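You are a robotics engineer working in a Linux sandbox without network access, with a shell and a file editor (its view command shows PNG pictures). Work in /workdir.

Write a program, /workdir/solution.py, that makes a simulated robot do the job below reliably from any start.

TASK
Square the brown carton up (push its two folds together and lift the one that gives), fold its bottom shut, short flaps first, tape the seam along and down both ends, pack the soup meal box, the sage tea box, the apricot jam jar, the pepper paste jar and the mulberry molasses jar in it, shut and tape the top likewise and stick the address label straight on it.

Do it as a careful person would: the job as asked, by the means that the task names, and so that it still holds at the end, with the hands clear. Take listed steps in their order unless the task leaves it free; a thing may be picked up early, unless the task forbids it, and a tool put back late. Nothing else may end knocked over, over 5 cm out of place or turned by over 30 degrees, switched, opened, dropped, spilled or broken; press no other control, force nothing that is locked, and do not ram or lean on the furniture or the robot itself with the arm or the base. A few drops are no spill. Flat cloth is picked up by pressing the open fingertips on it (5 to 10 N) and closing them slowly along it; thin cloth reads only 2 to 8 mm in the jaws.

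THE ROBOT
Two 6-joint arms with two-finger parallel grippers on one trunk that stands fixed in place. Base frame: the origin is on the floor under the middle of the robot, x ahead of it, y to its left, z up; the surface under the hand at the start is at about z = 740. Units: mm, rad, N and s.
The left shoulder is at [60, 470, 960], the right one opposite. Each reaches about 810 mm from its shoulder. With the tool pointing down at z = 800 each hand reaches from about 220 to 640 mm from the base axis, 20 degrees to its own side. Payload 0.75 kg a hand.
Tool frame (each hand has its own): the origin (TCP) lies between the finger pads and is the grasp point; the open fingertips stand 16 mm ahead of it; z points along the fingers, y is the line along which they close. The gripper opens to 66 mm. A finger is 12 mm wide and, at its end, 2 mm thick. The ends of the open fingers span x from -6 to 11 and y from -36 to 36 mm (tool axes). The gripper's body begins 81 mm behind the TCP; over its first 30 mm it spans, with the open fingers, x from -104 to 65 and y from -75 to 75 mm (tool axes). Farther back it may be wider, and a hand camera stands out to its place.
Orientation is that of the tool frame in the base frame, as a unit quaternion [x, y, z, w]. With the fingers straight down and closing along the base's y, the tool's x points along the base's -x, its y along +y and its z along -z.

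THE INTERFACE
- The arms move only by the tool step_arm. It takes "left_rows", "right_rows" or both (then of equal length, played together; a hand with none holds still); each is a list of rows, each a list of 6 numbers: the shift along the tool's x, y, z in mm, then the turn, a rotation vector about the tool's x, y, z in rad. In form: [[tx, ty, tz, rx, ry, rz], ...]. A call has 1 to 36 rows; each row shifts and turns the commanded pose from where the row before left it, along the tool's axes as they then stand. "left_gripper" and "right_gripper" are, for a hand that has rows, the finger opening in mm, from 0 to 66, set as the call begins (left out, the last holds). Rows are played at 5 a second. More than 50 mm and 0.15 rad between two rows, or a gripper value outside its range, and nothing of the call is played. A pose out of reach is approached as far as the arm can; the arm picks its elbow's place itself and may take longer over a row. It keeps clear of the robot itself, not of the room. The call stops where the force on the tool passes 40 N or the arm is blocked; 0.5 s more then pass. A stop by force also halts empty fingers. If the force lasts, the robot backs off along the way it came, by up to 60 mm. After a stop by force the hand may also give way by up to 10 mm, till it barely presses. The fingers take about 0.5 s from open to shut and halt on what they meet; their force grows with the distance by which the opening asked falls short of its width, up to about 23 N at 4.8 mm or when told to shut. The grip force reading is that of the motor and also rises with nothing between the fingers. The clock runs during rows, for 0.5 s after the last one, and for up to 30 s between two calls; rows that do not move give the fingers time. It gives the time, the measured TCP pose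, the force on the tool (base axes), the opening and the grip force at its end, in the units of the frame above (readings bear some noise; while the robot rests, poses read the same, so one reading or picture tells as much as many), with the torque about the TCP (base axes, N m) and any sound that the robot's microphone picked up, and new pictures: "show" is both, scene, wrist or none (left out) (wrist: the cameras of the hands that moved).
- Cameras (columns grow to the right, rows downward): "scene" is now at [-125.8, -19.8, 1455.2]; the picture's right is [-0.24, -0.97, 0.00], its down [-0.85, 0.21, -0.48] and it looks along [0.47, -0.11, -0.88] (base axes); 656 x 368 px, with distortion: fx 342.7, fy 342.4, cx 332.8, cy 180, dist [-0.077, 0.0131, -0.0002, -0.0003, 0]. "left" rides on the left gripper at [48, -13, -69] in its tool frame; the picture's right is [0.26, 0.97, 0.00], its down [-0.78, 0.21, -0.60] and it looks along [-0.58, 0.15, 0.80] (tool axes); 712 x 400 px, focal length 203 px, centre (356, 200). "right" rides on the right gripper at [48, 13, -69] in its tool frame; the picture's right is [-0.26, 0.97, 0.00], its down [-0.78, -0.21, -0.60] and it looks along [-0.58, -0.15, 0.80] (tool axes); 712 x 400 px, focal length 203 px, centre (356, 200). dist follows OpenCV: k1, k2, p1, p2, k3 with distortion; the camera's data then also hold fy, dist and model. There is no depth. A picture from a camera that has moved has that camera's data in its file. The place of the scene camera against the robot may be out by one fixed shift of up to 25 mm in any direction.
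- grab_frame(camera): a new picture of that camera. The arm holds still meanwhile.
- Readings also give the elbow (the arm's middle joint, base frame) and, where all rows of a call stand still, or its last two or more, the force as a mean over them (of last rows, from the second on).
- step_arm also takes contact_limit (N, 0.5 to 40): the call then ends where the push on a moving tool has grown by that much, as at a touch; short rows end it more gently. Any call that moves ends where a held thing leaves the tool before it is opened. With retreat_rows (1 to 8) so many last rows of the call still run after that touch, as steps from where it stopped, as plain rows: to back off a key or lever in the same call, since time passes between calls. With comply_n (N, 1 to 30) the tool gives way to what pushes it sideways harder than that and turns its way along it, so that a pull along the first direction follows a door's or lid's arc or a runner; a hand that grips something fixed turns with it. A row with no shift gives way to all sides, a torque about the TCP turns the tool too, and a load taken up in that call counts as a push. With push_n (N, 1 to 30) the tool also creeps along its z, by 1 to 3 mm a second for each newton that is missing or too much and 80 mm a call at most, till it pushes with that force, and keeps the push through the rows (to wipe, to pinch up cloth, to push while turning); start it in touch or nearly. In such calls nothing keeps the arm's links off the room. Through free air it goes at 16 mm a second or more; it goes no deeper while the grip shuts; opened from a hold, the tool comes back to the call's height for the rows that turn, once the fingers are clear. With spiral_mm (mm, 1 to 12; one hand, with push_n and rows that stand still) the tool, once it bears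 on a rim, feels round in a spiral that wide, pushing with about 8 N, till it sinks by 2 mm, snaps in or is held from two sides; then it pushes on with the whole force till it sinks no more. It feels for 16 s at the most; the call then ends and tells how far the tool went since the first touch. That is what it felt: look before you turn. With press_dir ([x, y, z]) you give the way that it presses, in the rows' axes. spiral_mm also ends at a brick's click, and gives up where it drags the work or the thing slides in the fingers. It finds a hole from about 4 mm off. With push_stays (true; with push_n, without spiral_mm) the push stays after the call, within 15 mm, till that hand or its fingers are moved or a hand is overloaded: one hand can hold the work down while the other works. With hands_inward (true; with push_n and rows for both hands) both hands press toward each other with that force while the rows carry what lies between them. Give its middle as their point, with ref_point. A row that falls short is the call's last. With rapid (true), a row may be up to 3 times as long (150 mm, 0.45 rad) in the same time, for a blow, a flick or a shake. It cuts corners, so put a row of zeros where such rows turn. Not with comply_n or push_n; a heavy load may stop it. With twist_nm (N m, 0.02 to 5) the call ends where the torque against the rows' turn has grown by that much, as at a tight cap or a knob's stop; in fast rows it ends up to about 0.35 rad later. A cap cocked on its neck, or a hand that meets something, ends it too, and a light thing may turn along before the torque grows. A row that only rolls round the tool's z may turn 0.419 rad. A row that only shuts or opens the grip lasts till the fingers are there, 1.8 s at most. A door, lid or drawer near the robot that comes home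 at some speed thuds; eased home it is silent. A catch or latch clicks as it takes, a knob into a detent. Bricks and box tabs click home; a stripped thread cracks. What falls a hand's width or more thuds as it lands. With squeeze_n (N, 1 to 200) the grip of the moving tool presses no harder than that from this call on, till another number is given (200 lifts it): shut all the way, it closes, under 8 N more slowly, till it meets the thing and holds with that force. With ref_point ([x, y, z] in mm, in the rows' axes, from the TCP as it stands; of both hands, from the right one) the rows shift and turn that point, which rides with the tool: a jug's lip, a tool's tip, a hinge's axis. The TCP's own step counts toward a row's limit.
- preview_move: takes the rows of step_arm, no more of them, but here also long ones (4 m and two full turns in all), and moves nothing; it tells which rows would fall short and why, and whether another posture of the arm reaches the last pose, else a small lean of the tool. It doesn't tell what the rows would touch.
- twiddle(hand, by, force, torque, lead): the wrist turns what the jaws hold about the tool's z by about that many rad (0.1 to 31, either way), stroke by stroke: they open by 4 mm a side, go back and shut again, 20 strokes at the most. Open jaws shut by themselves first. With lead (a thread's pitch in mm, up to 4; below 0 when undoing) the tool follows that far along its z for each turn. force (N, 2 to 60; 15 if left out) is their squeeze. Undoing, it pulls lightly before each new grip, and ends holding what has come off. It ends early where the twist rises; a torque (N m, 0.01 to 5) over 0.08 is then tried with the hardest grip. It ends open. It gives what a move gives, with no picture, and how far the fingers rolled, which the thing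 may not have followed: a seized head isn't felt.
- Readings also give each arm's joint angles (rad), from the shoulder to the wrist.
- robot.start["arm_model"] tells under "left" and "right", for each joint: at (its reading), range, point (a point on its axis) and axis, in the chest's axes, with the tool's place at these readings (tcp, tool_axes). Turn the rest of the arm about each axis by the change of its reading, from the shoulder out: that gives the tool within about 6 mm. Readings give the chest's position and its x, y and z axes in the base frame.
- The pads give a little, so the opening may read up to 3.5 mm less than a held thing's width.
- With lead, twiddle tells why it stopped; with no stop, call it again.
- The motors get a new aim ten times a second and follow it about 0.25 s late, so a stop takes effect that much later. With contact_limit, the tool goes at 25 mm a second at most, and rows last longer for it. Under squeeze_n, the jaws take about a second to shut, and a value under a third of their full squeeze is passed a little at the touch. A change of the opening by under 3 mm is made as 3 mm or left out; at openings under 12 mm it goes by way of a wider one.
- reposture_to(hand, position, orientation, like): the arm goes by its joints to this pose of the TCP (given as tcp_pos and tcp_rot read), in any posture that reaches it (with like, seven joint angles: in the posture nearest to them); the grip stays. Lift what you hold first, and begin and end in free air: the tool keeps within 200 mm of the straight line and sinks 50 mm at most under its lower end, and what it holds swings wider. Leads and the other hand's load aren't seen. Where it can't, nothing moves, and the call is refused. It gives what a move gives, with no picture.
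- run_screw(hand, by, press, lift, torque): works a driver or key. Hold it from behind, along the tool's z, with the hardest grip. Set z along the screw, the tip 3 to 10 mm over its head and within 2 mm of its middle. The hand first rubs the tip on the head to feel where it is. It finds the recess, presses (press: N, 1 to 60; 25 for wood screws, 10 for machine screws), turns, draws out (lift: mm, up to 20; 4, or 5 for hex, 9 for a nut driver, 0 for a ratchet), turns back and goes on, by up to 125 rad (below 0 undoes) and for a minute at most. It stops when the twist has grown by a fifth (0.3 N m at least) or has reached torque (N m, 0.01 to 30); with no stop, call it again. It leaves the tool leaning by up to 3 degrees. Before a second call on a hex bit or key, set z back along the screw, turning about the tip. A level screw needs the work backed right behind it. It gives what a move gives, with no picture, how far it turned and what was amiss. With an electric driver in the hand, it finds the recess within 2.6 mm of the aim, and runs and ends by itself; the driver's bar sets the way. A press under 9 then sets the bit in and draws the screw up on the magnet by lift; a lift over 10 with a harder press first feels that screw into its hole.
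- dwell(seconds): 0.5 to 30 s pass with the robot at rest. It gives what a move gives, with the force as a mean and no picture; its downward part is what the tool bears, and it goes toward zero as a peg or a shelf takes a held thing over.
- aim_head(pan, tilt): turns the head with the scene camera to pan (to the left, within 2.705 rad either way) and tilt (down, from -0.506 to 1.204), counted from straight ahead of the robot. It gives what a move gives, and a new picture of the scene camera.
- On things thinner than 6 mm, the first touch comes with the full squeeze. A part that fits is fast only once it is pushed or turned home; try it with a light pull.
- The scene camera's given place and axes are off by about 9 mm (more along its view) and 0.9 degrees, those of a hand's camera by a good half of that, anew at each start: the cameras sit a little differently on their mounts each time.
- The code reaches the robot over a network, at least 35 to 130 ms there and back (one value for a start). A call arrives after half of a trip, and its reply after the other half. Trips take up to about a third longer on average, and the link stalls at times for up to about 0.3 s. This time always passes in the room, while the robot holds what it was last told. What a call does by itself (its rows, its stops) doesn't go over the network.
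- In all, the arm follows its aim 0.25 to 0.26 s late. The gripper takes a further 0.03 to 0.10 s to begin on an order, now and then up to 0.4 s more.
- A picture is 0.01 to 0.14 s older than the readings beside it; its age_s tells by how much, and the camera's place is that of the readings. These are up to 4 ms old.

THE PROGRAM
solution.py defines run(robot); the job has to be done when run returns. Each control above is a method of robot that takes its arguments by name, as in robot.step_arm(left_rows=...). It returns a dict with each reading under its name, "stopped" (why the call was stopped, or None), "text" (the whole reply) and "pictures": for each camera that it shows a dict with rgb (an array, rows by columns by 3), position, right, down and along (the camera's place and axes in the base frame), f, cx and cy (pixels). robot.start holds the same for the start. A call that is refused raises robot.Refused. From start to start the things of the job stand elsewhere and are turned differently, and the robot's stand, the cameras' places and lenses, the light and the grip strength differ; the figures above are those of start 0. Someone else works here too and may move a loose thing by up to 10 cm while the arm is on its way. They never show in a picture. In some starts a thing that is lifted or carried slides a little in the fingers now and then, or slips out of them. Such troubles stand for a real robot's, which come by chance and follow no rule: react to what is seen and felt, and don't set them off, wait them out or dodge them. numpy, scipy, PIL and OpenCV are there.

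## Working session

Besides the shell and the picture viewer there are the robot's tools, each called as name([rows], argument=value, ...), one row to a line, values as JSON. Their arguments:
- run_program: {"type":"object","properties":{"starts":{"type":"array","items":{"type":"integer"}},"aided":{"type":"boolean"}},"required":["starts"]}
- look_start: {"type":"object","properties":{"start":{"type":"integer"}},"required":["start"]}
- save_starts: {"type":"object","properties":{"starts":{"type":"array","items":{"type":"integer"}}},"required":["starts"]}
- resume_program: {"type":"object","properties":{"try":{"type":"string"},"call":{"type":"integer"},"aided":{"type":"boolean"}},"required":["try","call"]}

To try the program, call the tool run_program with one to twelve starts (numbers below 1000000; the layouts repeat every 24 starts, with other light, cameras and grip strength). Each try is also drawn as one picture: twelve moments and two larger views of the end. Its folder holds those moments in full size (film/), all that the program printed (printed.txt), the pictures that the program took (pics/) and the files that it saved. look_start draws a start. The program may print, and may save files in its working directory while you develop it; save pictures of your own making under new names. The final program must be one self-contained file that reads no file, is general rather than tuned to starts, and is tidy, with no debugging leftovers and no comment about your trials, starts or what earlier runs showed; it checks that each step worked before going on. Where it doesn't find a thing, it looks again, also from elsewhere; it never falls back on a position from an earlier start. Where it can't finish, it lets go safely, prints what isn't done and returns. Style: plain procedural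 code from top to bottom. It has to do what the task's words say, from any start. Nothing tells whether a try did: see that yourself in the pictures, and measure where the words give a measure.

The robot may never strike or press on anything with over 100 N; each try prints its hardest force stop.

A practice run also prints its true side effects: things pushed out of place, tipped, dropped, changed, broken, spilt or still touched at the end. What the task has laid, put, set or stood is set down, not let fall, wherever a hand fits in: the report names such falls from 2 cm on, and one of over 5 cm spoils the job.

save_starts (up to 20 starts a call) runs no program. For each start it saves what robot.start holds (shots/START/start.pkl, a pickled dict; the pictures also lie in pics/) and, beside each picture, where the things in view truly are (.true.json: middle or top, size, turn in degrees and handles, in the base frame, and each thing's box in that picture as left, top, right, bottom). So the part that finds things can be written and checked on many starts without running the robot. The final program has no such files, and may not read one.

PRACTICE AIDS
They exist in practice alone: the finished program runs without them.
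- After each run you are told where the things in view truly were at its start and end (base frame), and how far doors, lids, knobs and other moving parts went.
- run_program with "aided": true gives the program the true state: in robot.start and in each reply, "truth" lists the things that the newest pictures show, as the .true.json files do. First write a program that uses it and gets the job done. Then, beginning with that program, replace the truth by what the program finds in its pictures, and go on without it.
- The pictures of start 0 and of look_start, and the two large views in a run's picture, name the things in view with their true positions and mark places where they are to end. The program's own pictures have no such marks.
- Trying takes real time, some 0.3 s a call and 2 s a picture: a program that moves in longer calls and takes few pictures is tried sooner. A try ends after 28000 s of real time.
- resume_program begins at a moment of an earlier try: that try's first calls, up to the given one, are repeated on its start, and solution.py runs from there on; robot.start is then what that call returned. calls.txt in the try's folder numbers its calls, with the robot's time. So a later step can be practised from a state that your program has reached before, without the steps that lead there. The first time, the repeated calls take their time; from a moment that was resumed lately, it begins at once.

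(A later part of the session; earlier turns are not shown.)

run_program(starts=[120,121,122,123,124,125,126,127,128,129,130,131])

```text
start 120: the program ran to its end; ended at 1345 s after 665 calls; force stops 0; side effects: none; picture: runs/202_start120/film.png
truly, at the start (base frame, mm): brown carton middle [395.0, -225.0, 742.0], turned -90.0 degrees; soup meal box middle [424.0, 32.0, 754.0], turned -46.0 degrees; brown carton inside top [350.0, -225.0, 818.0], turned -90.0 degrees; sage tea box middle [385.0, 181.0, 753.0], turned 118.0 degrees; apricot jam jar middle [268.0, 204.0, 770.0], turned 156.0 degrees; pepper paste jar middle [531.0, 94.0, 770.0], turned 77.0 degrees; mulberry molasses jar middle [290.0, 120.0, 770.0], turned -90.0 degrees; address label middle [520.0, -15.0, 815.0], turned -90.0 degrees; brown carton left wall middle [395.0, -190.0, 748.0], turned to 2.0 degrees (shut 90.0, open 0.0); brown carton left bottom flap middle [310.0, -190.0, 748.0], turned to 0.0 degrees (shut 90.0, open 0.0); brown carton front bottom flap middle [306.0, -225.0, 742.0], turned to 0.0 degrees (shut 90.0, open 0.0); brown carton left top flap middle [480.0, -190.0, 748.0], turned to 0.0 degrees (shut 90.0, open 0.0); brown carton front top flap middle [484.0, -225.0, 742.0], turned to 0.0 degrees (shut 90.0, open 0.0); brown carton back wall middle [395.0, -375.0, 751.0], turned to 178.0 degrees (shut 90.0, open 0.0); brown carton back bottom flap middle [306.0, -375.0, 751.0], turned to 0.0 degrees (shut 90.0, open 0.0); brown carton back top flap middle [484.0, -375.0, 751.0], turned to 0.0 degrees (shut 90.0, open 0.0)
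truly, at the end (base frame, mm): brown carton middle [423.0, -180.0, 792.0], turned -90.0 degrees; address label middle [377.0, -178.0, 845.0], turned -180.0 degrees; red tape gun middle [418.0, -608.0, 769.0], turned 9.0 degrees; brown carton right top flap middle [347.0, -254.0, 839.0], turned to 90.0 degrees (shut 90.0, open 0.0); brown carton right wall middle [347.0, -293.0, 792.0], turned to 89.9 degrees (shut 90.0, open 0.0); brown carton back top flap middle [308.0, -181.0, 843.0], turned to 90.3 degrees (shut 90.0, open 0.0)
truly, parts that move: brown carton left wall turns from 90 (shut) to 0 (open) degrees: 2 at the start, 2 to 135.1 on the way, 89.9 at the end; brown carton left bottom flap turns from 90 (shut) to 0 (open) degrees: 0 at the start, 0 to 106 on the way, 89.7 at the end; brown carton front bottom flap turns from 90 (shut) to 0 (open) degrees: 0 at the start, 0 to 90.3 on the way, 90 at the end; brown carton left top flap turns from 90 (shut) to 0 (open) degrees: 0 at the start, -103.8 to 108.4 on the way, 90 at the end; brown carton front top flap turns from 90 (shut) to 0 (open) degrees: 0 at the start, -99.4 to 90.3 on the way, 90.3 at the end; brown carton back wall turns from 90 (shut) to 0 (open) degrees: 178 at the start, 45 to 178 on the way, 90.1 at the end; brown carton back bottom flap turns from 90 (shut) to 0 (open) degrees: 0 at the start, -15.8 to 90.3 on the way, 90 at the end; brown carton back top flap turns from 90 (shut) to 0 (open) degrees: 0 at the start, -95.7 to 90.3 on the way, 90.3 at the end
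The carton is taped at both ends, packed and labelled.

start 121: the program ran to its end; ended at 1286 s after 593 calls; force stops 0; side effects: none; picture: runs/202_start121/film.png
truly, at the start (base frame, mm): brown carton middle [395.0, -125.0, 742.0], turned -90.0 degrees; soup meal box middle [389.0, 46.0, 754.0], turned 100.0 degrees; brown carton inside top [350.0, -125.0, 818.0], turned -90.0 degrees; sage tea box middle [405.0, 160.0, 753.0], turned -90.0 degrees; apricot jam jar middle [375.0, 254.0, 770.0], turned 74.0 degrees; pepper paste jar middle [564.0, -27.0, 770.0], turned -94.0 degrees; mulberry molasses jar middle [284.0, 251.0, 770.0], turned -175.0 degrees; address label middle [520.0, 85.0, 815.0], turned -90.0 degrees; brown carton left bottom flap middle [310.0, -90.0, 748.0], turned to 0.0 degrees (shut 90.0, open 0.0); brown carton front bottom flap middle [306.0, -125.0, 742.0], turned to 0.0 degrees (shut 90.0, open 0.0); brown carton left wall middle [395.0, -90.0, 748.0], turned to 2.0 degrees (shut 90.0, open 0.0); brown carton back bottom flap middle [306.0, -275.0, 751.0], turned to 0.0 degrees (shut 90.0, open 0.0); brown carton back wall middle [395.0, -275.0, 751.0], turned to 178.0 degrees (shut 90.0, open 0.0); brown carton left top flap middle [480.0, -90.0, 748.0], turned to 0.0 degrees (shut 90.0, open 0.0); brown carton front top flap middle [484.0, -125.0, 742.0], turned to 0.0 degrees (shut 90.0, open 0.0); brown carton back top flap middle [484.0, -275.0, 751.0], turned to 0.0 degrees (shut 90.0, open 0.0)
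truly, at the end (base frame, mm): brown carton middle [427.0, -173.0, 792.0], turned -91.0 degrees; address label middle [380.0, -169.0, 845.0], turned 179.0 degrees; red tape gun middle [421.0, -505.0, 769.0], turned 10.0 degrees; brown carton right top flap middle [349.0, -246.0, 839.0], turned to 90.0 degrees (shut 90.0, open 0.0); brown carton right wall middle [349.0, -284.0, 792.0], turned to 89.7 degrees (shut 90.0, open 0.0); brown carton back top flap middle [312.0, -172.0, 843.0], turned to 90.3 degrees (shut 90.0, open 0.0)
truly, parts that move: brown carton left bottom flap turns from 90 (shut) to 0 (open) degrees: 0 at the start, 0 to 109 on the way, 89.7 at the end; brown carton front bottom flap turns from 90 (shut) to 0 (open) degrees: 0 at the start, 0 to 90.3 on the way, 90 at the end; brown carton left wall turns from 90 (shut) to 0 (open) degrees: 2 at the start, 2 to 135.1 on the way, 89.7 at the end; brown carton back bottom flap turns from 90 (shut) to 0 (open) degrees: 0 at the start, -16.2 to 90.3 on the way, 90 at the end; brown carton back wall turns from 90 (shut) to 0 (open) degrees: 178 at the start, 45 to 178 on the way, 90.3 at the end; brown carton left top flap turns from 90 (shut) to 0 (open) degrees: 0 at the start, -103.6 to 108.6 on the way, 90 at the end; brown carton front top flap turns from 90 (shut) to 0 (open) degrees: 0 at the start, -100.5 to 90.3 on the way, 90.3 at the end; brown carton back top flap turns from 90 (shut) to 0 (open) degrees: 0 at the start, -96.8 to 90.3 on the way, 90.3 at the end
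The carton is taped at both ends, packed and labelled.

start 122: the program ran to its end; ended at 1296 s after 592 calls; force stops 0; side effects: none; picture: runs/202_start122/film.png
truly, at the start (base frame, mm): brown carton middle [462.0, -178.0, 742.0], turned -61.0 degrees; soup meal box middle [467.0, 75.0, 754.0], turned 82.0 degrees; brown carton inside top [423.0, -200.0, 818.0], turned -61.0 degrees; sage tea box middle [364.0, 56.0, 753.0], turned 161.0 degrees; apricot jam jar middle [447.0, 167.0, 770.0], turned -81.0 degrees; pepper paste jar middle [564.0, 270.0, 770.0], turned 8.0 degrees; mulberry molasses jar middle [408.0, 289.0, 770.0], turned -156.0 degrees; address label middle [646.0, 110.0, 815.0], turned -62.0 degrees; brown carton left bottom flap middle [371.0, -189.0, 748.0], turned to 0.0 degrees (shut 90.0, open 0.0); brown carton front bottom flap middle [385.0, -221.0, 742.0], turned to 0.0 degrees (shut 90.0, open 0.0); brown carton left wall middle [445.0, -147.0, 748.0], turned to 2.0 degrees (shut 90.0, open 0.0); brown carton left top flap middle [519.0, -106.0, 748.0], turned to 0.0 degrees (shut 90.0, open 0.0); brown carton front top flap middle [540.0, -135.0, 742.0], turned to 0.0 degrees (shut 90.0, open 0.0); brown carton back bottom flap middle [458.0, -352.0, 751.0], turned to 0.0 degrees (shut 90.0, open 0.0); brown carton back wall middle [535.0, -309.0, 751.0], turned to 178.0 degrees (shut 90.0, open 0.0); brown carton back top flap middle [613.0, -266.0, 751.0], turned to 0.0 degrees (shut 90.0, open 0.0)
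truly, at the end (base frame, mm): brown carton middle [450.0, -148.0, 792.0], turned -90.0 degrees; address label middle [403.0, -145.0, 845.0], turned 179.0 degrees; brown carton right top flap middle [372.0, -222.0, 839.0], turned to 90.0 degrees (shut 90.0, open 0.0); brown carton right wall middle [372.0, -260.0, 792.0], turned to 89.4 degrees (shut 90.0, open 0.0); red tape gun middle [528.0, -509.0, 769.0], turned 10.0 degrees
truly, parts that move: brown carton left bottom flap turns from 90 (shut) to 0 (open) degrees: 0 at the start, 0 to 109.9 on the way, 89.8 at the end; brown carton front bottom flap turns from 90 (shut) to 0 (open) degrees: 0 at the start, 0 to 90.3 on the way, 90 at the end; brown carton left wall turns from 90 (shut) to 0 (open) degrees: 2 at the start, 2 to 135.1 on the way, 89.4 at the end; brown carton left top flap turns from 90 (shut) to 0 (open) degrees: 0 at the start, -105.8 to 109.6 on the way, 90 at the end; brown carton front top flap turns from 90 (shut) to 0 (open) degrees: 0 at the start, -95.4 to 90.3 on the way, 90.3 at the end; brown carton back bottom flap turns from 90 (shut) to 0 (open) degrees: 0 at the start, -16.5 to 90.3 on the way, 90.1 at the end; brown carton back wall turns from 90 (shut) to 0 (open) degrees: 178 at the start, 45 to 178 on the way, 90.6 at the end; brown carton back top flap turns from 90 (shut) to 0 (open) degrees: 0 at the start, -94.6 to 90.3 on the way, 90.3 at the end
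The carton is taped at both ends, packed and labelled.

start 123: the program ran to its end; ended at 1301 s after 610 calls; force stops 0; side effects: none; picture: runs/202_start123/film.png
truly, at the start (base frame, mm): soup meal box middle [485.0, 230.0, 754.0], turned 58.0 degrees; brown carton inside top [436.0, -172.0, 818.0], turned -121.0 degrees; sage tea box middle [405.0, 124.0, 753.0], turned -106.0 degrees; apricot jam jar middle [323.0, -24.0, 770.0], turned -71.0 degrees; pepper paste jar middle [474.0, 19.0, 770.0], turned 57.0 degrees; mulberry molasses jar middle [321.0, 260.0, 770.0], turned -96.0 degrees; address label middle [595.0, 72.0, 815.0], turned -61.0 degrees; brown carton front bottom flap middle [398.0, -150.0, 742.0], turned to 0.0 degrees (shut 90.0, open 0.0); brown carton left bottom flap middle [419.0, -122.0, 748.0], turned to 0.0 degrees (shut 90.0, open 0.0); brown carton back bottom flap middle [321.0, -279.0, 751.0], turned to 0.0 degrees (shut 90.0, open 0.0); brown carton left wall middle [492.0, -165.0, 748.0], turned to 2.0 degrees (shut 90.0, open 0.0); brown carton back wall middle [398.0, -324.0, 751.0], turned to 178.0 degrees (shut 90.0, open 0.0); brown carton left top flap middle [565.0, -208.0, 748.0], turned to 0.0 degrees (shut 90.0, open 0.0); brown carton front top flap middle [551.0, -240.0, 742.0], turned to 0.0 degrees (shut 90.0, open 0.0); brown carton back top flap middle [474.0, -369.0, 751.0], turned to 0.0 degrees (shut 90.0, open 0.0); label feeder middle [617.0, 85.0, 777.0], turned -61.0 degrees
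truly, at the end (base frame, mm): brown carton middle [427.0, -173.0, 792.0], turned -90.0 degrees; address label middle [381.0, -176.0, 845.0], turned 178.0 degrees; brown carton right top flap middle [351.0, -248.0, 839.0], turned to 90.0 degrees (shut 90.0, open 0.0); red tape gun middle [466.0, -557.0, 769.0], turned 9.0 degrees; brown carton right wall middle [351.0, -286.0, 792.0], turned to 89.8 degrees (shut 90.0, open 0.0); brown carton back top flap middle [311.0, -174.0, 843.0], turned to 90.3 degrees (shut 90.0, open 0.0)
truly, parts that move: brown carton front bottom flap turns from 90 (shut) to 0 (open) degrees: 0 at the start, -0.1 to 90.3 on the way, 90 at the end; brown carton left bottom flap turns from 90 (shut) to 0 (open) degrees: 0 at the start, 0 to 101.1 on the way, 89.7 at the end; brown carton back bottom flap turns from 90 (shut) to 0 (open) degrees: 0 at the start, -16.6 to 90.3 on the way, 90 at the end; brown carton left wall turns from 90 (shut) to 0 (open) degrees: 2 at the start, 2 to 135 on the way, 89.8 at the end; brown carton back wall turns from 90 (shut) to 0 (open) degrees: 178 at the start, 45 to 178 on the way, 90.2 at the end; brown carton left top flap turns from 90 (shut) to 0 (open) degrees: 0 at the start, -103.9 to 103.2 on the way, 90 at the end; brown carton front top flap turns from 90 (shut) to 0 (open) degrees: 0 at the start, -100.3 to 90.3 on the way, 90.3 at the end; brown carton back top flap turns from 90 (shut) to 0 (open) degrees: 0 at the start, -92.4 to 90.3 on the way, 90.3 at the end
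The carton is taped at both ends, packed and labelled.

start 124: the program ran to its end; ended at 1266 s after 606 calls; force stops 0; side effects: none; picture: runs/202_start124/film.png
truly, at the start (base frame, mm): brown carton middle [344.0, -171.0, 742.0], turned -62.0 degrees; soup meal box middle [406.0, 44.0, 754.0], turned -85.0 degrees; brown carton inside top [305.0, -193.0, 818.0], turned -62.0 degrees; sage tea box middle [533.0, 246.0, 753.0], turned -175.0 degrees; apricot jam jar middle [290.0, 29.0, 770.0], turned -85.0 degrees; pepper paste jar middle [372.0, 189.0, 770.0], turned -111.0 degrees; mulberry molasses jar middle [348.0, 314.0, 770.0], turned -172.0 degrees; address label middle [520.0, 62.0, 815.0], turned -112.0 degrees; brown carton left wall middle [328.0, -140.0, 748.0], turned to 2.0 degrees (shut 90.0, open 0.0); brown carton left bottom flap middle [253.0, -181.0, 748.0], turned to 0.0 degrees (shut 90.0, open 0.0); brown carton left top flap middle [403.0, -100.0, 748.0], turned to 0.0 degrees (shut 90.0, open 0.0); brown carton front bottom flap middle [266.0, -213.0, 742.0], turned to 0.0 degrees (shut 90.0, open 0.0); brown carton front top flap middle [423.0, -129.0, 742.0], turned to 0.0 degrees (shut 90.0, open 0.0); brown carton back wall middle [415.0, -304.0, 751.0], turned to 178.0 degrees (shut 90.0, open 0.0); label feeder middle [544.0, 53.0, 777.0], turned -112.0 degrees; brown carton back bottom flap middle [337.0, -346.0, 751.0], turned to 0.0 degrees (shut 90.0, open 0.0)
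truly, at the end (base frame, mm): brown carton middle [427.0, -182.0, 792.0], turned -90.0 degrees; address label middle [379.0, -181.0, 845.0], turned -179.0 degrees; red tape gun middle [415.0, -504.0, 769.0], turned 11.0 degrees; brown carton right top flap middle [351.0, -256.0, 839.0], turned to 90.0 degrees (shut 90.0, open 0.0); brown carton right wall middle [351.0, -294.0, 792.0], turned to 90.0 degrees (shut 90.0, open 0.0); brown carton back top flap middle [311.0, -183.0, 843.0], turned to 90.3 degrees (shut 90.0, open 0.0)
truly, parts that move: brown carton left wall turns from 90 (shut) to 0 (open) degrees: 2 at the start, 2 to 135.1 on the way, 90 at the end; brown carton left bottom flap turns from 90 (shut) to 0 (open) degrees: 0 at the start, 0 to 108.3 on the way, 89.7 at the end; brown carton left top flap turns from 90 (shut) to 0 (open) degrees: 0 at the start, -104.1 to 109.7 on the way, 90 at the end; brown carton front bottom flap turns from 90 (shut) to 0 (open) degrees: 0 at the start, 0 to 90.3 on the way, 90 at the end; brown carton front top flap turns from 90 (shut) to 0 (open) degrees: 0 at the start, -97.9 to 90.3 on the way, 90.3 at the end; brown carton back wall turns from 90 (shut) to 0 (open) degrees: 178 at the start, 45 to 178 on the way, 90 at the end; brown carton back bottom flap turns from 90 (shut) to 0 (open) degrees: 0 at the start, -16.1 to 90.3 on the way, 90 at the end; brown carton back top flap turns from 90 (shut) to 0 (open) degrees: 0 at the start, -96.6 to 90.3 on the way, 90.3 at the end
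The carton is taped at both ends, packed and labelled.

start 125: the program ran to its end; ended at 1331 s after 645 calls; force stops 0; side effects: none; picture: runs/202_start125/film.png
truly, at the start (base frame, mm): soup meal box middle [491.0, 46.0, 754.0], turned 113.0 degrees; brown carton inside top [472.0, -200.0, 818.0], turned -84.0 degrees; sage tea box middle [484.0, 156.0, 753.0], turned 14.0 degrees; apricot jam jar middle [357.0, -8.0, 770.0], turned -111.0 degrees; pepper paste jar middle [350.0, 102.0, 770.0], turned -80.0 degrees; mulberry molasses jar middle [326.0, 181.0, 770.0], turned 20.0 degrees; address label middle [595.0, 32.0, 815.0], turned -95.0 degrees; brown carton back bottom flap middle [443.0, -354.0, 751.0], turned to 0.0 degrees (shut 90.0, open 0.0); brown carton back wall middle [532.0, -345.0, 751.0], turned to 178.0 degrees (shut 90.0, open 0.0); brown carton front bottom flap middle [428.0, -205.0, 742.0], turned to 0.0 degrees (shut 90.0, open 0.0); brown carton left bottom flap middle [429.0, -169.0, 748.0], turned to 0.0 degrees (shut 90.0, open 0.0); brown carton left wall middle [513.0, -161.0, 748.0], turned to 2.0 degrees (shut 90.0, open 0.0); brown carton back top flap middle [620.0, -336.0, 751.0], turned to 0.0 degrees (shut 90.0, open 0.0); brown carton front top flap middle [605.0, -187.0, 742.0], turned to 0.0 degrees (shut 90.0, open 0.0); brown carton left top flap middle [598.0, -152.0, 748.0], turned to 0.0 degrees (shut 90.0, open 0.0); red tape gun middle [464.0, -556.0, 769.0], turned 10.0 degrees
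truly, at the end (base frame, mm): brown carton middle [430.0, -182.0, 792.0], turned -90.0 degrees; address label middle [382.0, -177.0, 845.0], turned 179.0 degrees; brown carton right top flap middle [353.0, -255.0, 839.0], turned to 90.0 degrees (shut 90.0, open 0.0); brown carton right wall middle [352.0, -293.0, 792.0], turned to 90.0 degrees (shut 90.0, open 0.0); red tape gun middle [471.0, -557.0, 769.0], turned 9.0 degrees; brown carton back top flap middle [314.0, -181.0, 843.0], turned to 90.3 degrees (shut 90.0, open 0.0)
truly, parts that move: brown carton back bottom flap turns from 90 (shut) to 0 (open) degrees: 0 at the start, -16 to 90.3 on the way, 90 at the end; brown carton back wall turns from 90 (shut) to 0 (open) degrees: 178 at the start, 45 to 178 on the way, 90 at the end; brown carton front bottom flap turns from 90 (shut) to 0 (open) degrees: 0 at the start, 0 to 90.3 on the way, 90 at the end; brown carton left bottom flap turns from 90 (shut) to 0 (open) degrees: 0 at the start, 0 to 110.3 on the way, 89.7 at the end; brown carton left wall turns from 90 (shut) to 0 (open) degrees: 2 at the start, 2 to 135.1 on the way, 90 at the end; brown carton back top flap turns from 90 (shut) to 0 (open) degrees: 0 at the start, -95.9 to 90.3 on the way, 90.3 at the end; brown carton front top flap turns from 90 (shut) to 0 (open) degrees: 0 at the start, -99.9 to 90.3 on the way, 90.3 at the end; brown carton left top flap turns from 90 (shut) to 0 (open) degrees: 0 at the start, -103.6 to 109.4 on the way, 90 at the end
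The carton is taped at both ends, packed and labelled.

start 126: the program ran to its end; ended at 634 s after 317 calls; force stops 0; side effects: none; picture: runs/202_start126/film.png
truly, at the start (base frame, mm): soup meal box middle [491.0, 7.0, 754.0], turned -147.0 degrees; brown carton inside top [392.0, -188.0, 818.0], turned -111.0 degrees; sage tea box middle [461.0, 212.0, 753.0], turned 90.0 degrees; apricot jam jar middle [376.0, 9.0, 770.0], turned -19.0 degrees; pepper paste jar middle [391.0, 120.0, 770.0], turned 26.0 degrees; mulberry molasses jar middle [316.0, 215.0, 770.0], turned 142.0 degrees; address label middle [614.0, 46.0, 815.0], turned -69.0 degrees; brown carton back top flap middle [462.0, -376.0, 751.0], turned to 0.0 degrees (shut 90.0, open 0.0); brown carton back wall middle [379.0, -344.0, 751.0], turned to 178.0 degrees (shut 90.0, open 0.0); brown carton front top flap middle [516.0, -236.0, 742.0], turned to 0.0 degrees (shut 90.0, open 0.0); brown carton left top flap middle [525.0, -202.0, 748.0], turned to 0.0 degrees (shut 90.0, open 0.0); brown carton left wall middle [446.0, -171.0, 748.0], turned to 2.0 degrees (shut 90.0, open 0.0); brown carton back bottom flap middle [297.0, -311.0, 751.0], turned to 0.0 degrees (shut 90.0, open 0.0); brown carton front bottom flap middle [351.0, -172.0, 742.0], turned to 0.0 degrees (shut 90.0, open 0.0); brown carton left bottom flap middle [367.0, -140.0, 748.0], turned to 0.0 degrees (shut 90.0, open 0.0); red tape gun middle [464.0, -556.0, 769.0], turned 10.0 degrees
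truly, at the end (base frame, mm): brown carton middle [285.0, -181.0, 866.0], turned -90.0 degrees; soup meal box middle [300.0, 381.0, 754.0], turned -180.0 degrees; brown carton inside top [362.0, -181.0, 911.0], turned -90.0 degrees; sage tea box middle [401.0, 340.0, 753.0], turned 120.0 degrees; apricot jam jar middle [500.0, 383.0, 770.0], turned 44.0 degrees; pepper paste jar middle [578.0, 382.0, 770.0], turned -19.0 degrees; mulberry molasses jar middle [578.0, 309.0, 770.0], turned 98.0 degrees; address label middle [614.0, 46.0, 815.0], turned -69.0 degrees; red tape gun middle [457.0, -340.0, 789.0], turned -118.0 degrees; brown carton back wall middle [439.0, -181.0, 866.0], turned to 90.0 degrees (shut 90.0, open 0.0); brown carton right bottom flap middle [362.0, -255.0, 913.0], turned to 90.0 degrees (shut 90.0, open 0.0); brown carton right wall middle [362.0, -293.0, 866.0], turned to 90.0 degrees (shut 90.0, open 0.0); brown carton back bottom flap middle [401.0, -181.0, 917.0], turned to 90.3 degrees (shut 90.0, open 0.0); brown carton back top flap middle [438.0, -181.0, 778.0], turned to 1.1 degrees (shut 90.0, open 0.0); brown carton right top flap middle [362.0, -293.0, 782.0], turned to -0.0 degrees (shut 90.0, open 0.0); leaflet middle [801.0, -270.0, 873.0], turned -91.0 degrees
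truly, parts that move: brown carton back top flap turns from 90 (shut) to 0 (open) degrees: 0 at the start, 0 to 4 on the way, 1.1 at the end; brown carton back wall turns from 90 (shut) to 0 (open) degrees: 178 at the start, 45 to 178 on the way, 90 at the end; brown carton front top flap turns from 90 (shut) to 0 (open) degrees: 0 at the start, -1.6 to 3.3 on the way, -0.8 at the end; brown carton left top flap turns from 90 (shut) to 0 (open) degrees: 0 at the start, 0 to 0 on the way, 0 at the end; brown carton left wall turns from 90 (shut) to 0 (open) degrees: 2 at the start, 2 to 135.1 on the way, 90 at the end; brown carton back bottom flap turns from 90 (shut) to 0 (open) degrees: 0 at the start, -16.6 to 90.3 on the way, 90.3 at the end; brown carton front bottom flap turns from 90 (shut) to 0 (open) degrees: 0 at the start, 0 to 90.3 on the way, 90.3 at the end; brown carton left bottom flap turns from 90 (shut) to 0 (open) degrees: 0 at the start, 0 to 107.7 on the way, 90 at the end
Stopped: a place is out of the right arm's reach. Not done: tape the bottom, turn the carton over, spread the top flaps, pack the soup meal box, pack the sage tea box, pack the apricot jam jar, pack the pepper paste jar, pack the mulberry molasses jar, shut the top, tape the top, stick the label on.

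start 127: the program ran to its end; ended at 1814 s after 881 calls; force stops 3, the hardest at 42 N; side effects: none; picture: runs/202_start127/film.png
truly, at the start (base frame, mm): brown carton middle [405.0, -257.0, 742.0], turned -93.0 degrees; soup meal box middle [417.0, 26.0, 754.0], turned -80.0 degrees; brown carton inside top [361.0, -255.0, 818.0], turned -93.0 degrees; sage tea box middle [335.0, 161.0, 753.0], turned -154.0 degrees; apricot jam jar middle [384.0, -52.0, 770.0], turned 5.0 degrees; pepper paste jar middle [283.0, 47.0, 770.0], turned -65.0 degrees; mulberry molasses jar middle [481.0, 150.0, 770.0], turned 138.0 degrees; address label middle [530.0, -17.0, 815.0], turned -97.0 degrees; brown carton back wall middle [398.0, -407.0, 751.0], turned to 178.0 degrees (shut 90.0, open 0.0); brown carton back top flap middle [487.0, -411.0, 751.0], turned to 0.0 degrees (shut 90.0, open 0.0); brown carton back bottom flap middle [310.0, -403.0, 751.0], turned to 0.0 degrees (shut 90.0, open 0.0); brown carton left wall middle [407.0, -222.0, 748.0], turned to 2.0 degrees (shut 90.0, open 0.0); brown carton front top flap middle [494.0, -262.0, 742.0], turned to 0.0 degrees (shut 90.0, open 0.0); brown carton front bottom flap middle [317.0, -253.0, 742.0], turned to 0.0 degrees (shut 90.0, open 0.0); brown carton left top flap middle [492.0, -226.0, 748.0], turned to 0.0 degrees (shut 90.0, open 0.0); brown carton left bottom flap middle [322.0, -218.0, 748.0], turned to 0.0 degrees (shut 90.0, open 0.0)
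truly, at the end (base frame, mm): brown carton middle [474.0, -177.0, 792.0], turned -85.0 degrees; address label middle [530.0, -17.0, 815.0], turned -97.0 degrees; red tape gun middle [356.0, -506.0, 769.0], turned 1.0 degrees; brown carton right wall middle [406.0, -294.0, 792.0], turned to 90.1 degrees (shut 90.0, open 0.0); brown carton right top flap middle [403.0, -256.0, 839.0], turned to 90.0 degrees (shut 90.0, open 0.0); brown carton back top flap middle [359.0, -186.0, 843.0], turned to 90.3 degrees (shut 90.0, open 0.0); brown carton back wall middle [321.0, -189.0, 792.0], turned to 89.9 degrees (shut 90.0, open 0.0); brown carton front top flap middle [436.0, -180.0, 843.0], turned to 90.2 degrees (shut 90.0, open 0.0)
truly, parts that move: brown carton back wall turns from 90 (shut) to 0 (open) degrees: 178 at the start, 45 to 178 on the way, 89.9 at the end; brown carton back top flap turns from 90 (shut) to 0 (open) degrees: 0 at the start, -94.1 to 90.3 on the way, 90.3 at the end; brown carton back bottom flap turns from 90 (shut) to 0 (open) degrees: 0 at the start, -17.5 to 90.3 on the way, 90 at the end; brown carton left wall turns from 90 (shut) to 0 (open) degrees: 2 at the start, 2 to 135.1 on the way, 90.1 at the end; brown carton front top flap turns from 90 (shut) to 0 (open) degrees: 0 at the start, -96.1 to 90.3 on the way, 90.2 at the end; brown carton front bottom flap turns from 90 (shut) to 0 (open) degrees: 0 at the start, -0.9 to 90.3 on the way, 90 at the end; brown carton left top flap turns from 90 (shut) to 0 (open) degrees: 0 at the start, -103.9 to 107.9 on the way, 90 at the end; brown carton left bottom flap turns from 90 (shut) to 0 (open) degrees: 0 at the start, 0 to 106.9 on the way, 89.7 at the end
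Stopped: the fallen tape gun cannot be picked up. Not done: tape the top, stick the label on.

start 128: the program ran to its end; ended at 1231 s after 585 calls; force stops 0; side effects: none; picture: runs/202_start128/film.png
truly, at the start (base frame, mm): brown carton middle [360.0, -129.0, 742.0], turned -84.0 degrees; soup meal box middle [443.0, 84.0, 754.0], turned -20.0 degrees; brown carton inside top [316.0, -134.0, 818.0], turned -84.0 degrees; sage tea box middle [349.0, 209.0, 753.0], turned -149.0 degrees; apricot jam jar middle [327.0, 105.0, 770.0], turned 175.0 degrees; pepper paste jar middle [574.0, 201.0, 770.0], turned -75.0 degrees; mulberry molasses jar middle [446.0, 263.0, 770.0], turned 148.0 degrees; address label middle [551.0, 75.0, 815.0], turned -78.0 degrees; brown carton left wall middle [357.0, -94.0, 748.0], turned to 2.0 degrees (shut 90.0, open 0.0); brown carton left bottom flap middle [272.0, -103.0, 748.0], turned to 0.0 degrees (shut 90.0, open 0.0); brown carton front bottom flap middle [272.0, -138.0, 742.0], turned to 0.0 degrees (shut 90.0, open 0.0); brown carton left top flap middle [442.0, -86.0, 748.0], turned to 0.0 degrees (shut 90.0, open 0.0); brown carton front top flap middle [449.0, -121.0, 742.0], turned to 0.0 degrees (shut 90.0, open 0.0); brown carton back wall middle [375.0, -279.0, 751.0], turned to 178.0 degrees (shut 90.0, open 0.0); brown carton back bottom flap middle [287.0, -287.0, 751.0], turned to 0.0 degrees (shut 90.0, open 0.0); brown carton back top flap middle [463.0, -270.0, 751.0], turned to 0.0 degrees (shut 90.0, open 0.0)
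truly, at the end (base frame, mm): brown carton middle [416.0, -164.0, 792.0], turned -88.0 degrees; address label middle [369.0, -162.0, 845.0], turned -178.0 degrees; brown carton right top flap middle [342.0, -240.0, 839.0], turned to 90.0 degrees (shut 90.0, open 0.0); brown carton right wall middle [343.0, -278.0, 792.0], turned to 89.9 degrees (shut 90.0, open 0.0); red tape gun middle [477.0, -504.0, 769.0], turned 10.0 degrees; brown carton back top flap middle [301.0, -167.0, 843.0], turned to 90.3 degrees (shut 90.0, open 0.0)
truly, parts that move: brown carton left wall turns from 90 (shut) to 0 (open) degrees: 2 at the start, 2 to 135.1 on the way, 89.9 at the end; brown carton left bottom flap turns from 90 (shut) to 0 (open) degrees: 0 at the start, 0 to 109.8 on the way, 89.7 at the end; brown carton front bottom flap turns from 90 (shut) to 0 (open) degrees: 0 at the start, -0.2 to 90.3 on the way, 90 at the end; brown carton left top flap turns from 90 (shut) to 0 (open) degrees: 0 at the start, -104.3 to 109.6 on the way, 90 at the end; brown carton front top flap turns from 90 (shut) to 0 (open) degrees: 0 at the start, -99.6 to 90.3 on the way, 90.3 at the end; brown carton back wall turns from 90 (shut) to 0 (open) degrees: 178 at the start, 45 to 178 on the way, 90.1 at the end; brown carton back bottom flap turns from 90 (shut) to 0 (open) degrees: 0 at the start, -16.2 to 90.3 on the way, 90 at the end; brown carton back top flap turns from 90 (shut) to 0 (open) degrees: 0 at the start, -95.8 to 90.3 on the way, 90.3 at the end
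The carton is taped at both ends, packed and labelled.

start 129: the program ran to its end; ended at 1183 s after 558 calls; force stops 0; side effects: none; picture: runs/202_start129/film.png
truly, at the start (base frame, mm): brown carton middle [445.0, -75.0, 742.0], turned -90.0 degrees; soup meal box middle [422.0, 96.0, 754.0], turned 0.0 degrees; brown carton inside top [400.0, -75.0, 818.0], turned -90.0 degrees; sage tea box middle [455.0, 210.0, 753.0], turned -90.0 degrees; apricot jam jar middle [349.0, 120.0, 770.0], turned 83.0 degrees; pepper paste jar middle [490.0, 285.0, 770.0], turned 82.0 degrees; mulberry molasses jar middle [343.0, 239.0, 770.0], turned -113.0 degrees; address label middle [570.0, 135.0, 815.0], turned -90.0 degrees; label feeder middle [596.0, 135.0, 777.0], turned -90.0 degrees; brown carton left bottom flap middle [360.0, -40.0, 748.0], turned to 0.0 degrees (shut 90.0, open 0.0); brown carton front bottom flap middle [356.0, -75.0, 742.0], turned to 0.0 degrees (shut 90.0, open 0.0); brown carton left wall middle [445.0, -40.0, 748.0], turned to 2.0 degrees (shut 90.0, open 0.0); brown carton back bottom flap middle [356.0, -225.0, 751.0], turned to 0.0 degrees (shut 90.0, open 0.0); brown carton left top flap middle [530.0, -40.0, 748.0], turned to 0.0 degrees (shut 90.0, open 0.0); brown carton back wall middle [445.0, -225.0, 751.0], turned to 178.0 degrees (shut 90.0, open 0.0); brown carton front top flap middle [534.0, -75.0, 742.0], turned to 0.0 degrees (shut 90.0, open 0.0)
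truly, at the end (base frame, mm): brown carton middle [427.0, -181.0, 792.0], turned -91.0 degrees; address label middle [380.0, -178.0, 845.0], turned 179.0 degrees; brown carton right top flap middle [347.0, -254.0, 839.0], turned to 90.0 degrees (shut 90.0, open 0.0); brown carton right wall middle [347.0, -293.0, 792.0], turned to 89.0 degrees (shut 90.0, open 0.0); red tape gun middle [465.0, -457.0, 769.0], turned 10.0 degrees; brown carton back top flap middle [311.0, -181.0, 843.0], turned to 90.3 degrees (shut 90.0, open 0.0)
truly, parts that move: brown carton left bottom flap turns from 90 (shut) to 0 (open) degrees: 0 at the start, 0 to 103.7 on the way, 89.7 at the end; brown carton front bottom flap turns from 90 (shut) to 0 (open) degrees: 0 at the start, 0 to 90.3 on the way, 90 at the end; brown carton left wall turns from 90 (shut) to 0 (open) degrees: 2 at the start, 2 to 135.1 on the way, 89 at the end; brown carton back bottom flap turns from 90 (shut) to 0 (open) degrees: 0 at the start, -15.6 to 90.3 on the way, 90 at the end; brown carton left top flap turns from 90 (shut) to 0 (open) degrees: 0 at the start, -103.5 to 106.4 on the way, 90 at the end; brown carton back wall turns from 90 (shut) to 0 (open) degrees: 178 at the start, 45 to 178 on the way, 91 at the end; brown carton front top flap turns from 90 (shut) to 0 (open) degrees: 0 at the start, -99.9 to 90.3 on the way, 90.3 at the end; brown carton back top flap turns from 90 (shut) to 0 (open) degrees: 0 at the start, -93.7 to 90.3 on the way, 90.3 at the end
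The carton is taped at both ends, packed and labelled.

start 130: the program ran to its end; ended at 1270 s after 597 calls; force stops 0; side effects: none; picture: runs/202_start130/film.png
truly, at the start (base frame, mm): soup meal box middle [477.0, 59.0, 754.0], turned 40.0 degrees; brown carton inside top [336.0, -194.0, 818.0], turned -94.0 degrees; sage tea box middle [525.0, 180.0, 753.0], turned 80.0 degrees; apricot jam jar middle [367.0, 8.0, 770.0], turned -179.0 degrees; pepper paste jar middle [310.0, 116.0, 770.0], turned 78.0 degrees; mulberry molasses jar middle [322.0, 264.0, 770.0], turned -172.0 degrees; address label middle [603.0, 50.0, 815.0], turned -117.0 degrees; brown carton left wall middle [383.0, -162.0, 748.0], turned to 2.0 degrees (shut 90.0, open 0.0); brown carton left bottom flap middle [298.0, -156.0, 748.0], turned to 0.0 degrees (shut 90.0, open 0.0); brown carton front bottom flap middle [291.0, -190.0, 742.0], turned to 0.0 degrees (shut 90.0, open 0.0); brown carton back wall middle [369.0, -346.0, 751.0], turned to 178.0 degrees (shut 90.0, open 0.0); brown carton back bottom flap middle [280.0, -340.0, 751.0], turned to 0.0 degrees (shut 90.0, open 0.0); brown carton left top flap middle [467.0, -168.0, 748.0], turned to 0.0 degrees (shut 90.0, open 0.0); brown carton front top flap middle [469.0, -203.0, 742.0], turned to 0.0 degrees (shut 90.0, open 0.0); brown carton back top flap middle [458.0, -353.0, 751.0], turned to 0.0 degrees (shut 90.0, open 0.0); red tape gun middle [464.0, -556.0, 769.0], turned 10.0 degrees
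truly, at the end (base frame, mm): brown carton middle [433.0, -178.0, 792.0], turned -88.0 degrees; address label middle [386.0, -181.0, 845.0], turned -179.0 degrees; brown carton right top flap middle [359.0, -254.0, 839.0], turned to 90.0 degrees (shut 90.0, open 0.0); brown carton right wall middle [360.0, -292.0, 792.0], turned to 89.9 degrees (shut 90.0, open 0.0); red tape gun middle [465.0, -552.0, 769.0], turned 9.0 degrees; brown carton back top flap middle [318.0, -181.0, 843.0], turned to 90.3 degrees (shut 90.0, open 0.0)
truly, parts that move: brown carton left wall turns from 90 (shut) to 0 (open) degrees: 2 at the start, 2 to 135.1 on the way, 89.9 at the end; brown carton left bottom flap turns from 90 (shut) to 0 (open) degrees: 0 at the start, 0 to 110 on the way, 89.7 at the end; brown carton front bottom flap turns from 90 (shut) to 0 (open) degrees: 0 at the start, 0 to 90.3 on the way, 90 at the end; brown carton back wall turns from 90 (shut) to 0 (open) degrees: 178 at the start, 45 to 178 on the way, 90.1 at the end; brown carton back bottom flap turns from 90 (shut) to 0 (open) degrees: 0 at the start, -16.7 to 90.3 on the way, 90 at the end; brown carton left top flap turns from 90 (shut) to 0 (open) degrees: 0 at the start, -104.1 to 109.9 on the way, 90 at the end; brown carton front top flap turns from 90 (shut) to 0 (open) degrees: 0 at the start, -98.3 to 90.3 on the way, 90.3 at the end; brown carton back top flap turns from 90 (shut) to 0 (open) degrees: 0 at the start, -97.3 to 90.3 on the way, 90.3 at the end
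The carton is taped at both ends, packed and labelled.

start 131: the program ran to its end; ended at 1237 s after 566 calls; force stops 0; side effects: none; picture: runs/202_start131/film.png
truly, at the start (base frame, mm): brown carton middle [320.0, -176.0, 742.0], turned -88.0 degrees; soup meal box middle [420.0, 26.0, 754.0], turned -98.0 degrees; brown carton inside top [276.0, -177.0, 818.0], turned -88.0 degrees; sage tea box middle [310.0, 174.0, 753.0], turned 0.0 degrees; apricot jam jar middle [442.0, 292.0, 770.0], turned 111.0 degrees; pepper paste jar middle [297.0, 272.0, 770.0], turned -96.0 degrees; mulberry molasses jar middle [291.0, 52.0, 770.0], turned -47.0 degrees; address label middle [541.0, 67.0, 815.0], turned -92.0 degrees; brown carton left wall middle [319.0, -140.0, 748.0], turned to 2.0 degrees (shut 90.0, open 0.0); brown carton left bottom flap middle [234.0, -143.0, 748.0], turned to 0.0 degrees (shut 90.0, open 0.0); brown carton left top flap middle [404.0, -138.0, 748.0], turned to 0.0 degrees (shut 90.0, open 0.0); brown carton front bottom flap middle [232.0, -178.0, 742.0], turned to 0.0 degrees (shut 90.0, open 0.0); brown carton front top flap middle [409.0, -173.0, 742.0], turned to 0.0 degrees (shut 90.0, open 0.0); label feeder middle [567.0, 66.0, 777.0], turned -92.0 degrees; brown carton back wall middle [325.0, -325.0, 751.0], turned to 178.0 degrees (shut 90.0, open 0.0); brown carton back bottom flap middle [237.0, -328.0, 751.0], turned to 0.0 degrees (shut 90.0, open 0.0)
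truly, at the end (base frame, mm): brown carton middle [434.0, -176.0, 792.0], turned -89.0 degrees; address label middle [387.0, -174.0, 845.0], turned -180.0 degrees; red tape gun middle [416.0, -503.0, 769.0], turned 10.0 degrees; brown carton right top flap middle [358.0, -251.0, 839.0], turned to 90.0 degrees (shut 90.0, open 0.0); brown carton right wall middle [358.0, -289.0, 792.0], turned to 89.8 degrees (shut 90.0, open 0.0); brown carton back top flap middle [318.0, -178.0, 843.0], turned to 90.3 degrees (shut 90.0, open 0.0)
truly, parts that move: brown carton left wall turns from 90 (shut) to 0 (open) degrees: 2 at the start, 2 to 135.1 on the way, 89.8 at the end; brown carton left bottom flap turns from 90 (shut) to 0 (open) degrees: 0 at the start, 0 to 107 on the way, 89.7 at the end; brown carton left top flap turns from 90 (shut) to 0 (open) degrees: 0 at the start, -104.2 to 109.7 on the way, 90 at the end; brown carton front bottom flap turns from 90 (shut) to 0 (open) degrees: 0 at the start, 0 to 90.3 on the way, 90 at the end; brown carton front top flap turns from 90 (shut) to 0 (open) degrees: 0 at the start, -100.1 to 90.3 on the way, 90.3 at the end; brown carton back wall turns from 90 (shut) to 0 (open) degrees: 178 at the start, 45 to 178 on the way, 90.2 at the end; brown carton back bottom flap turns from 90 (shut) to 0 (open) degrees: 0 at the start, -16.7 to 90.3 on the way, 90 at the end; brown carton back top flap turns from 90 (shut) to 0 (open) degrees: 0 at the start, -95.9 to 90.3 on the way, 90.3 at the end
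The carton is taped at both ends, packed and labelled.
```

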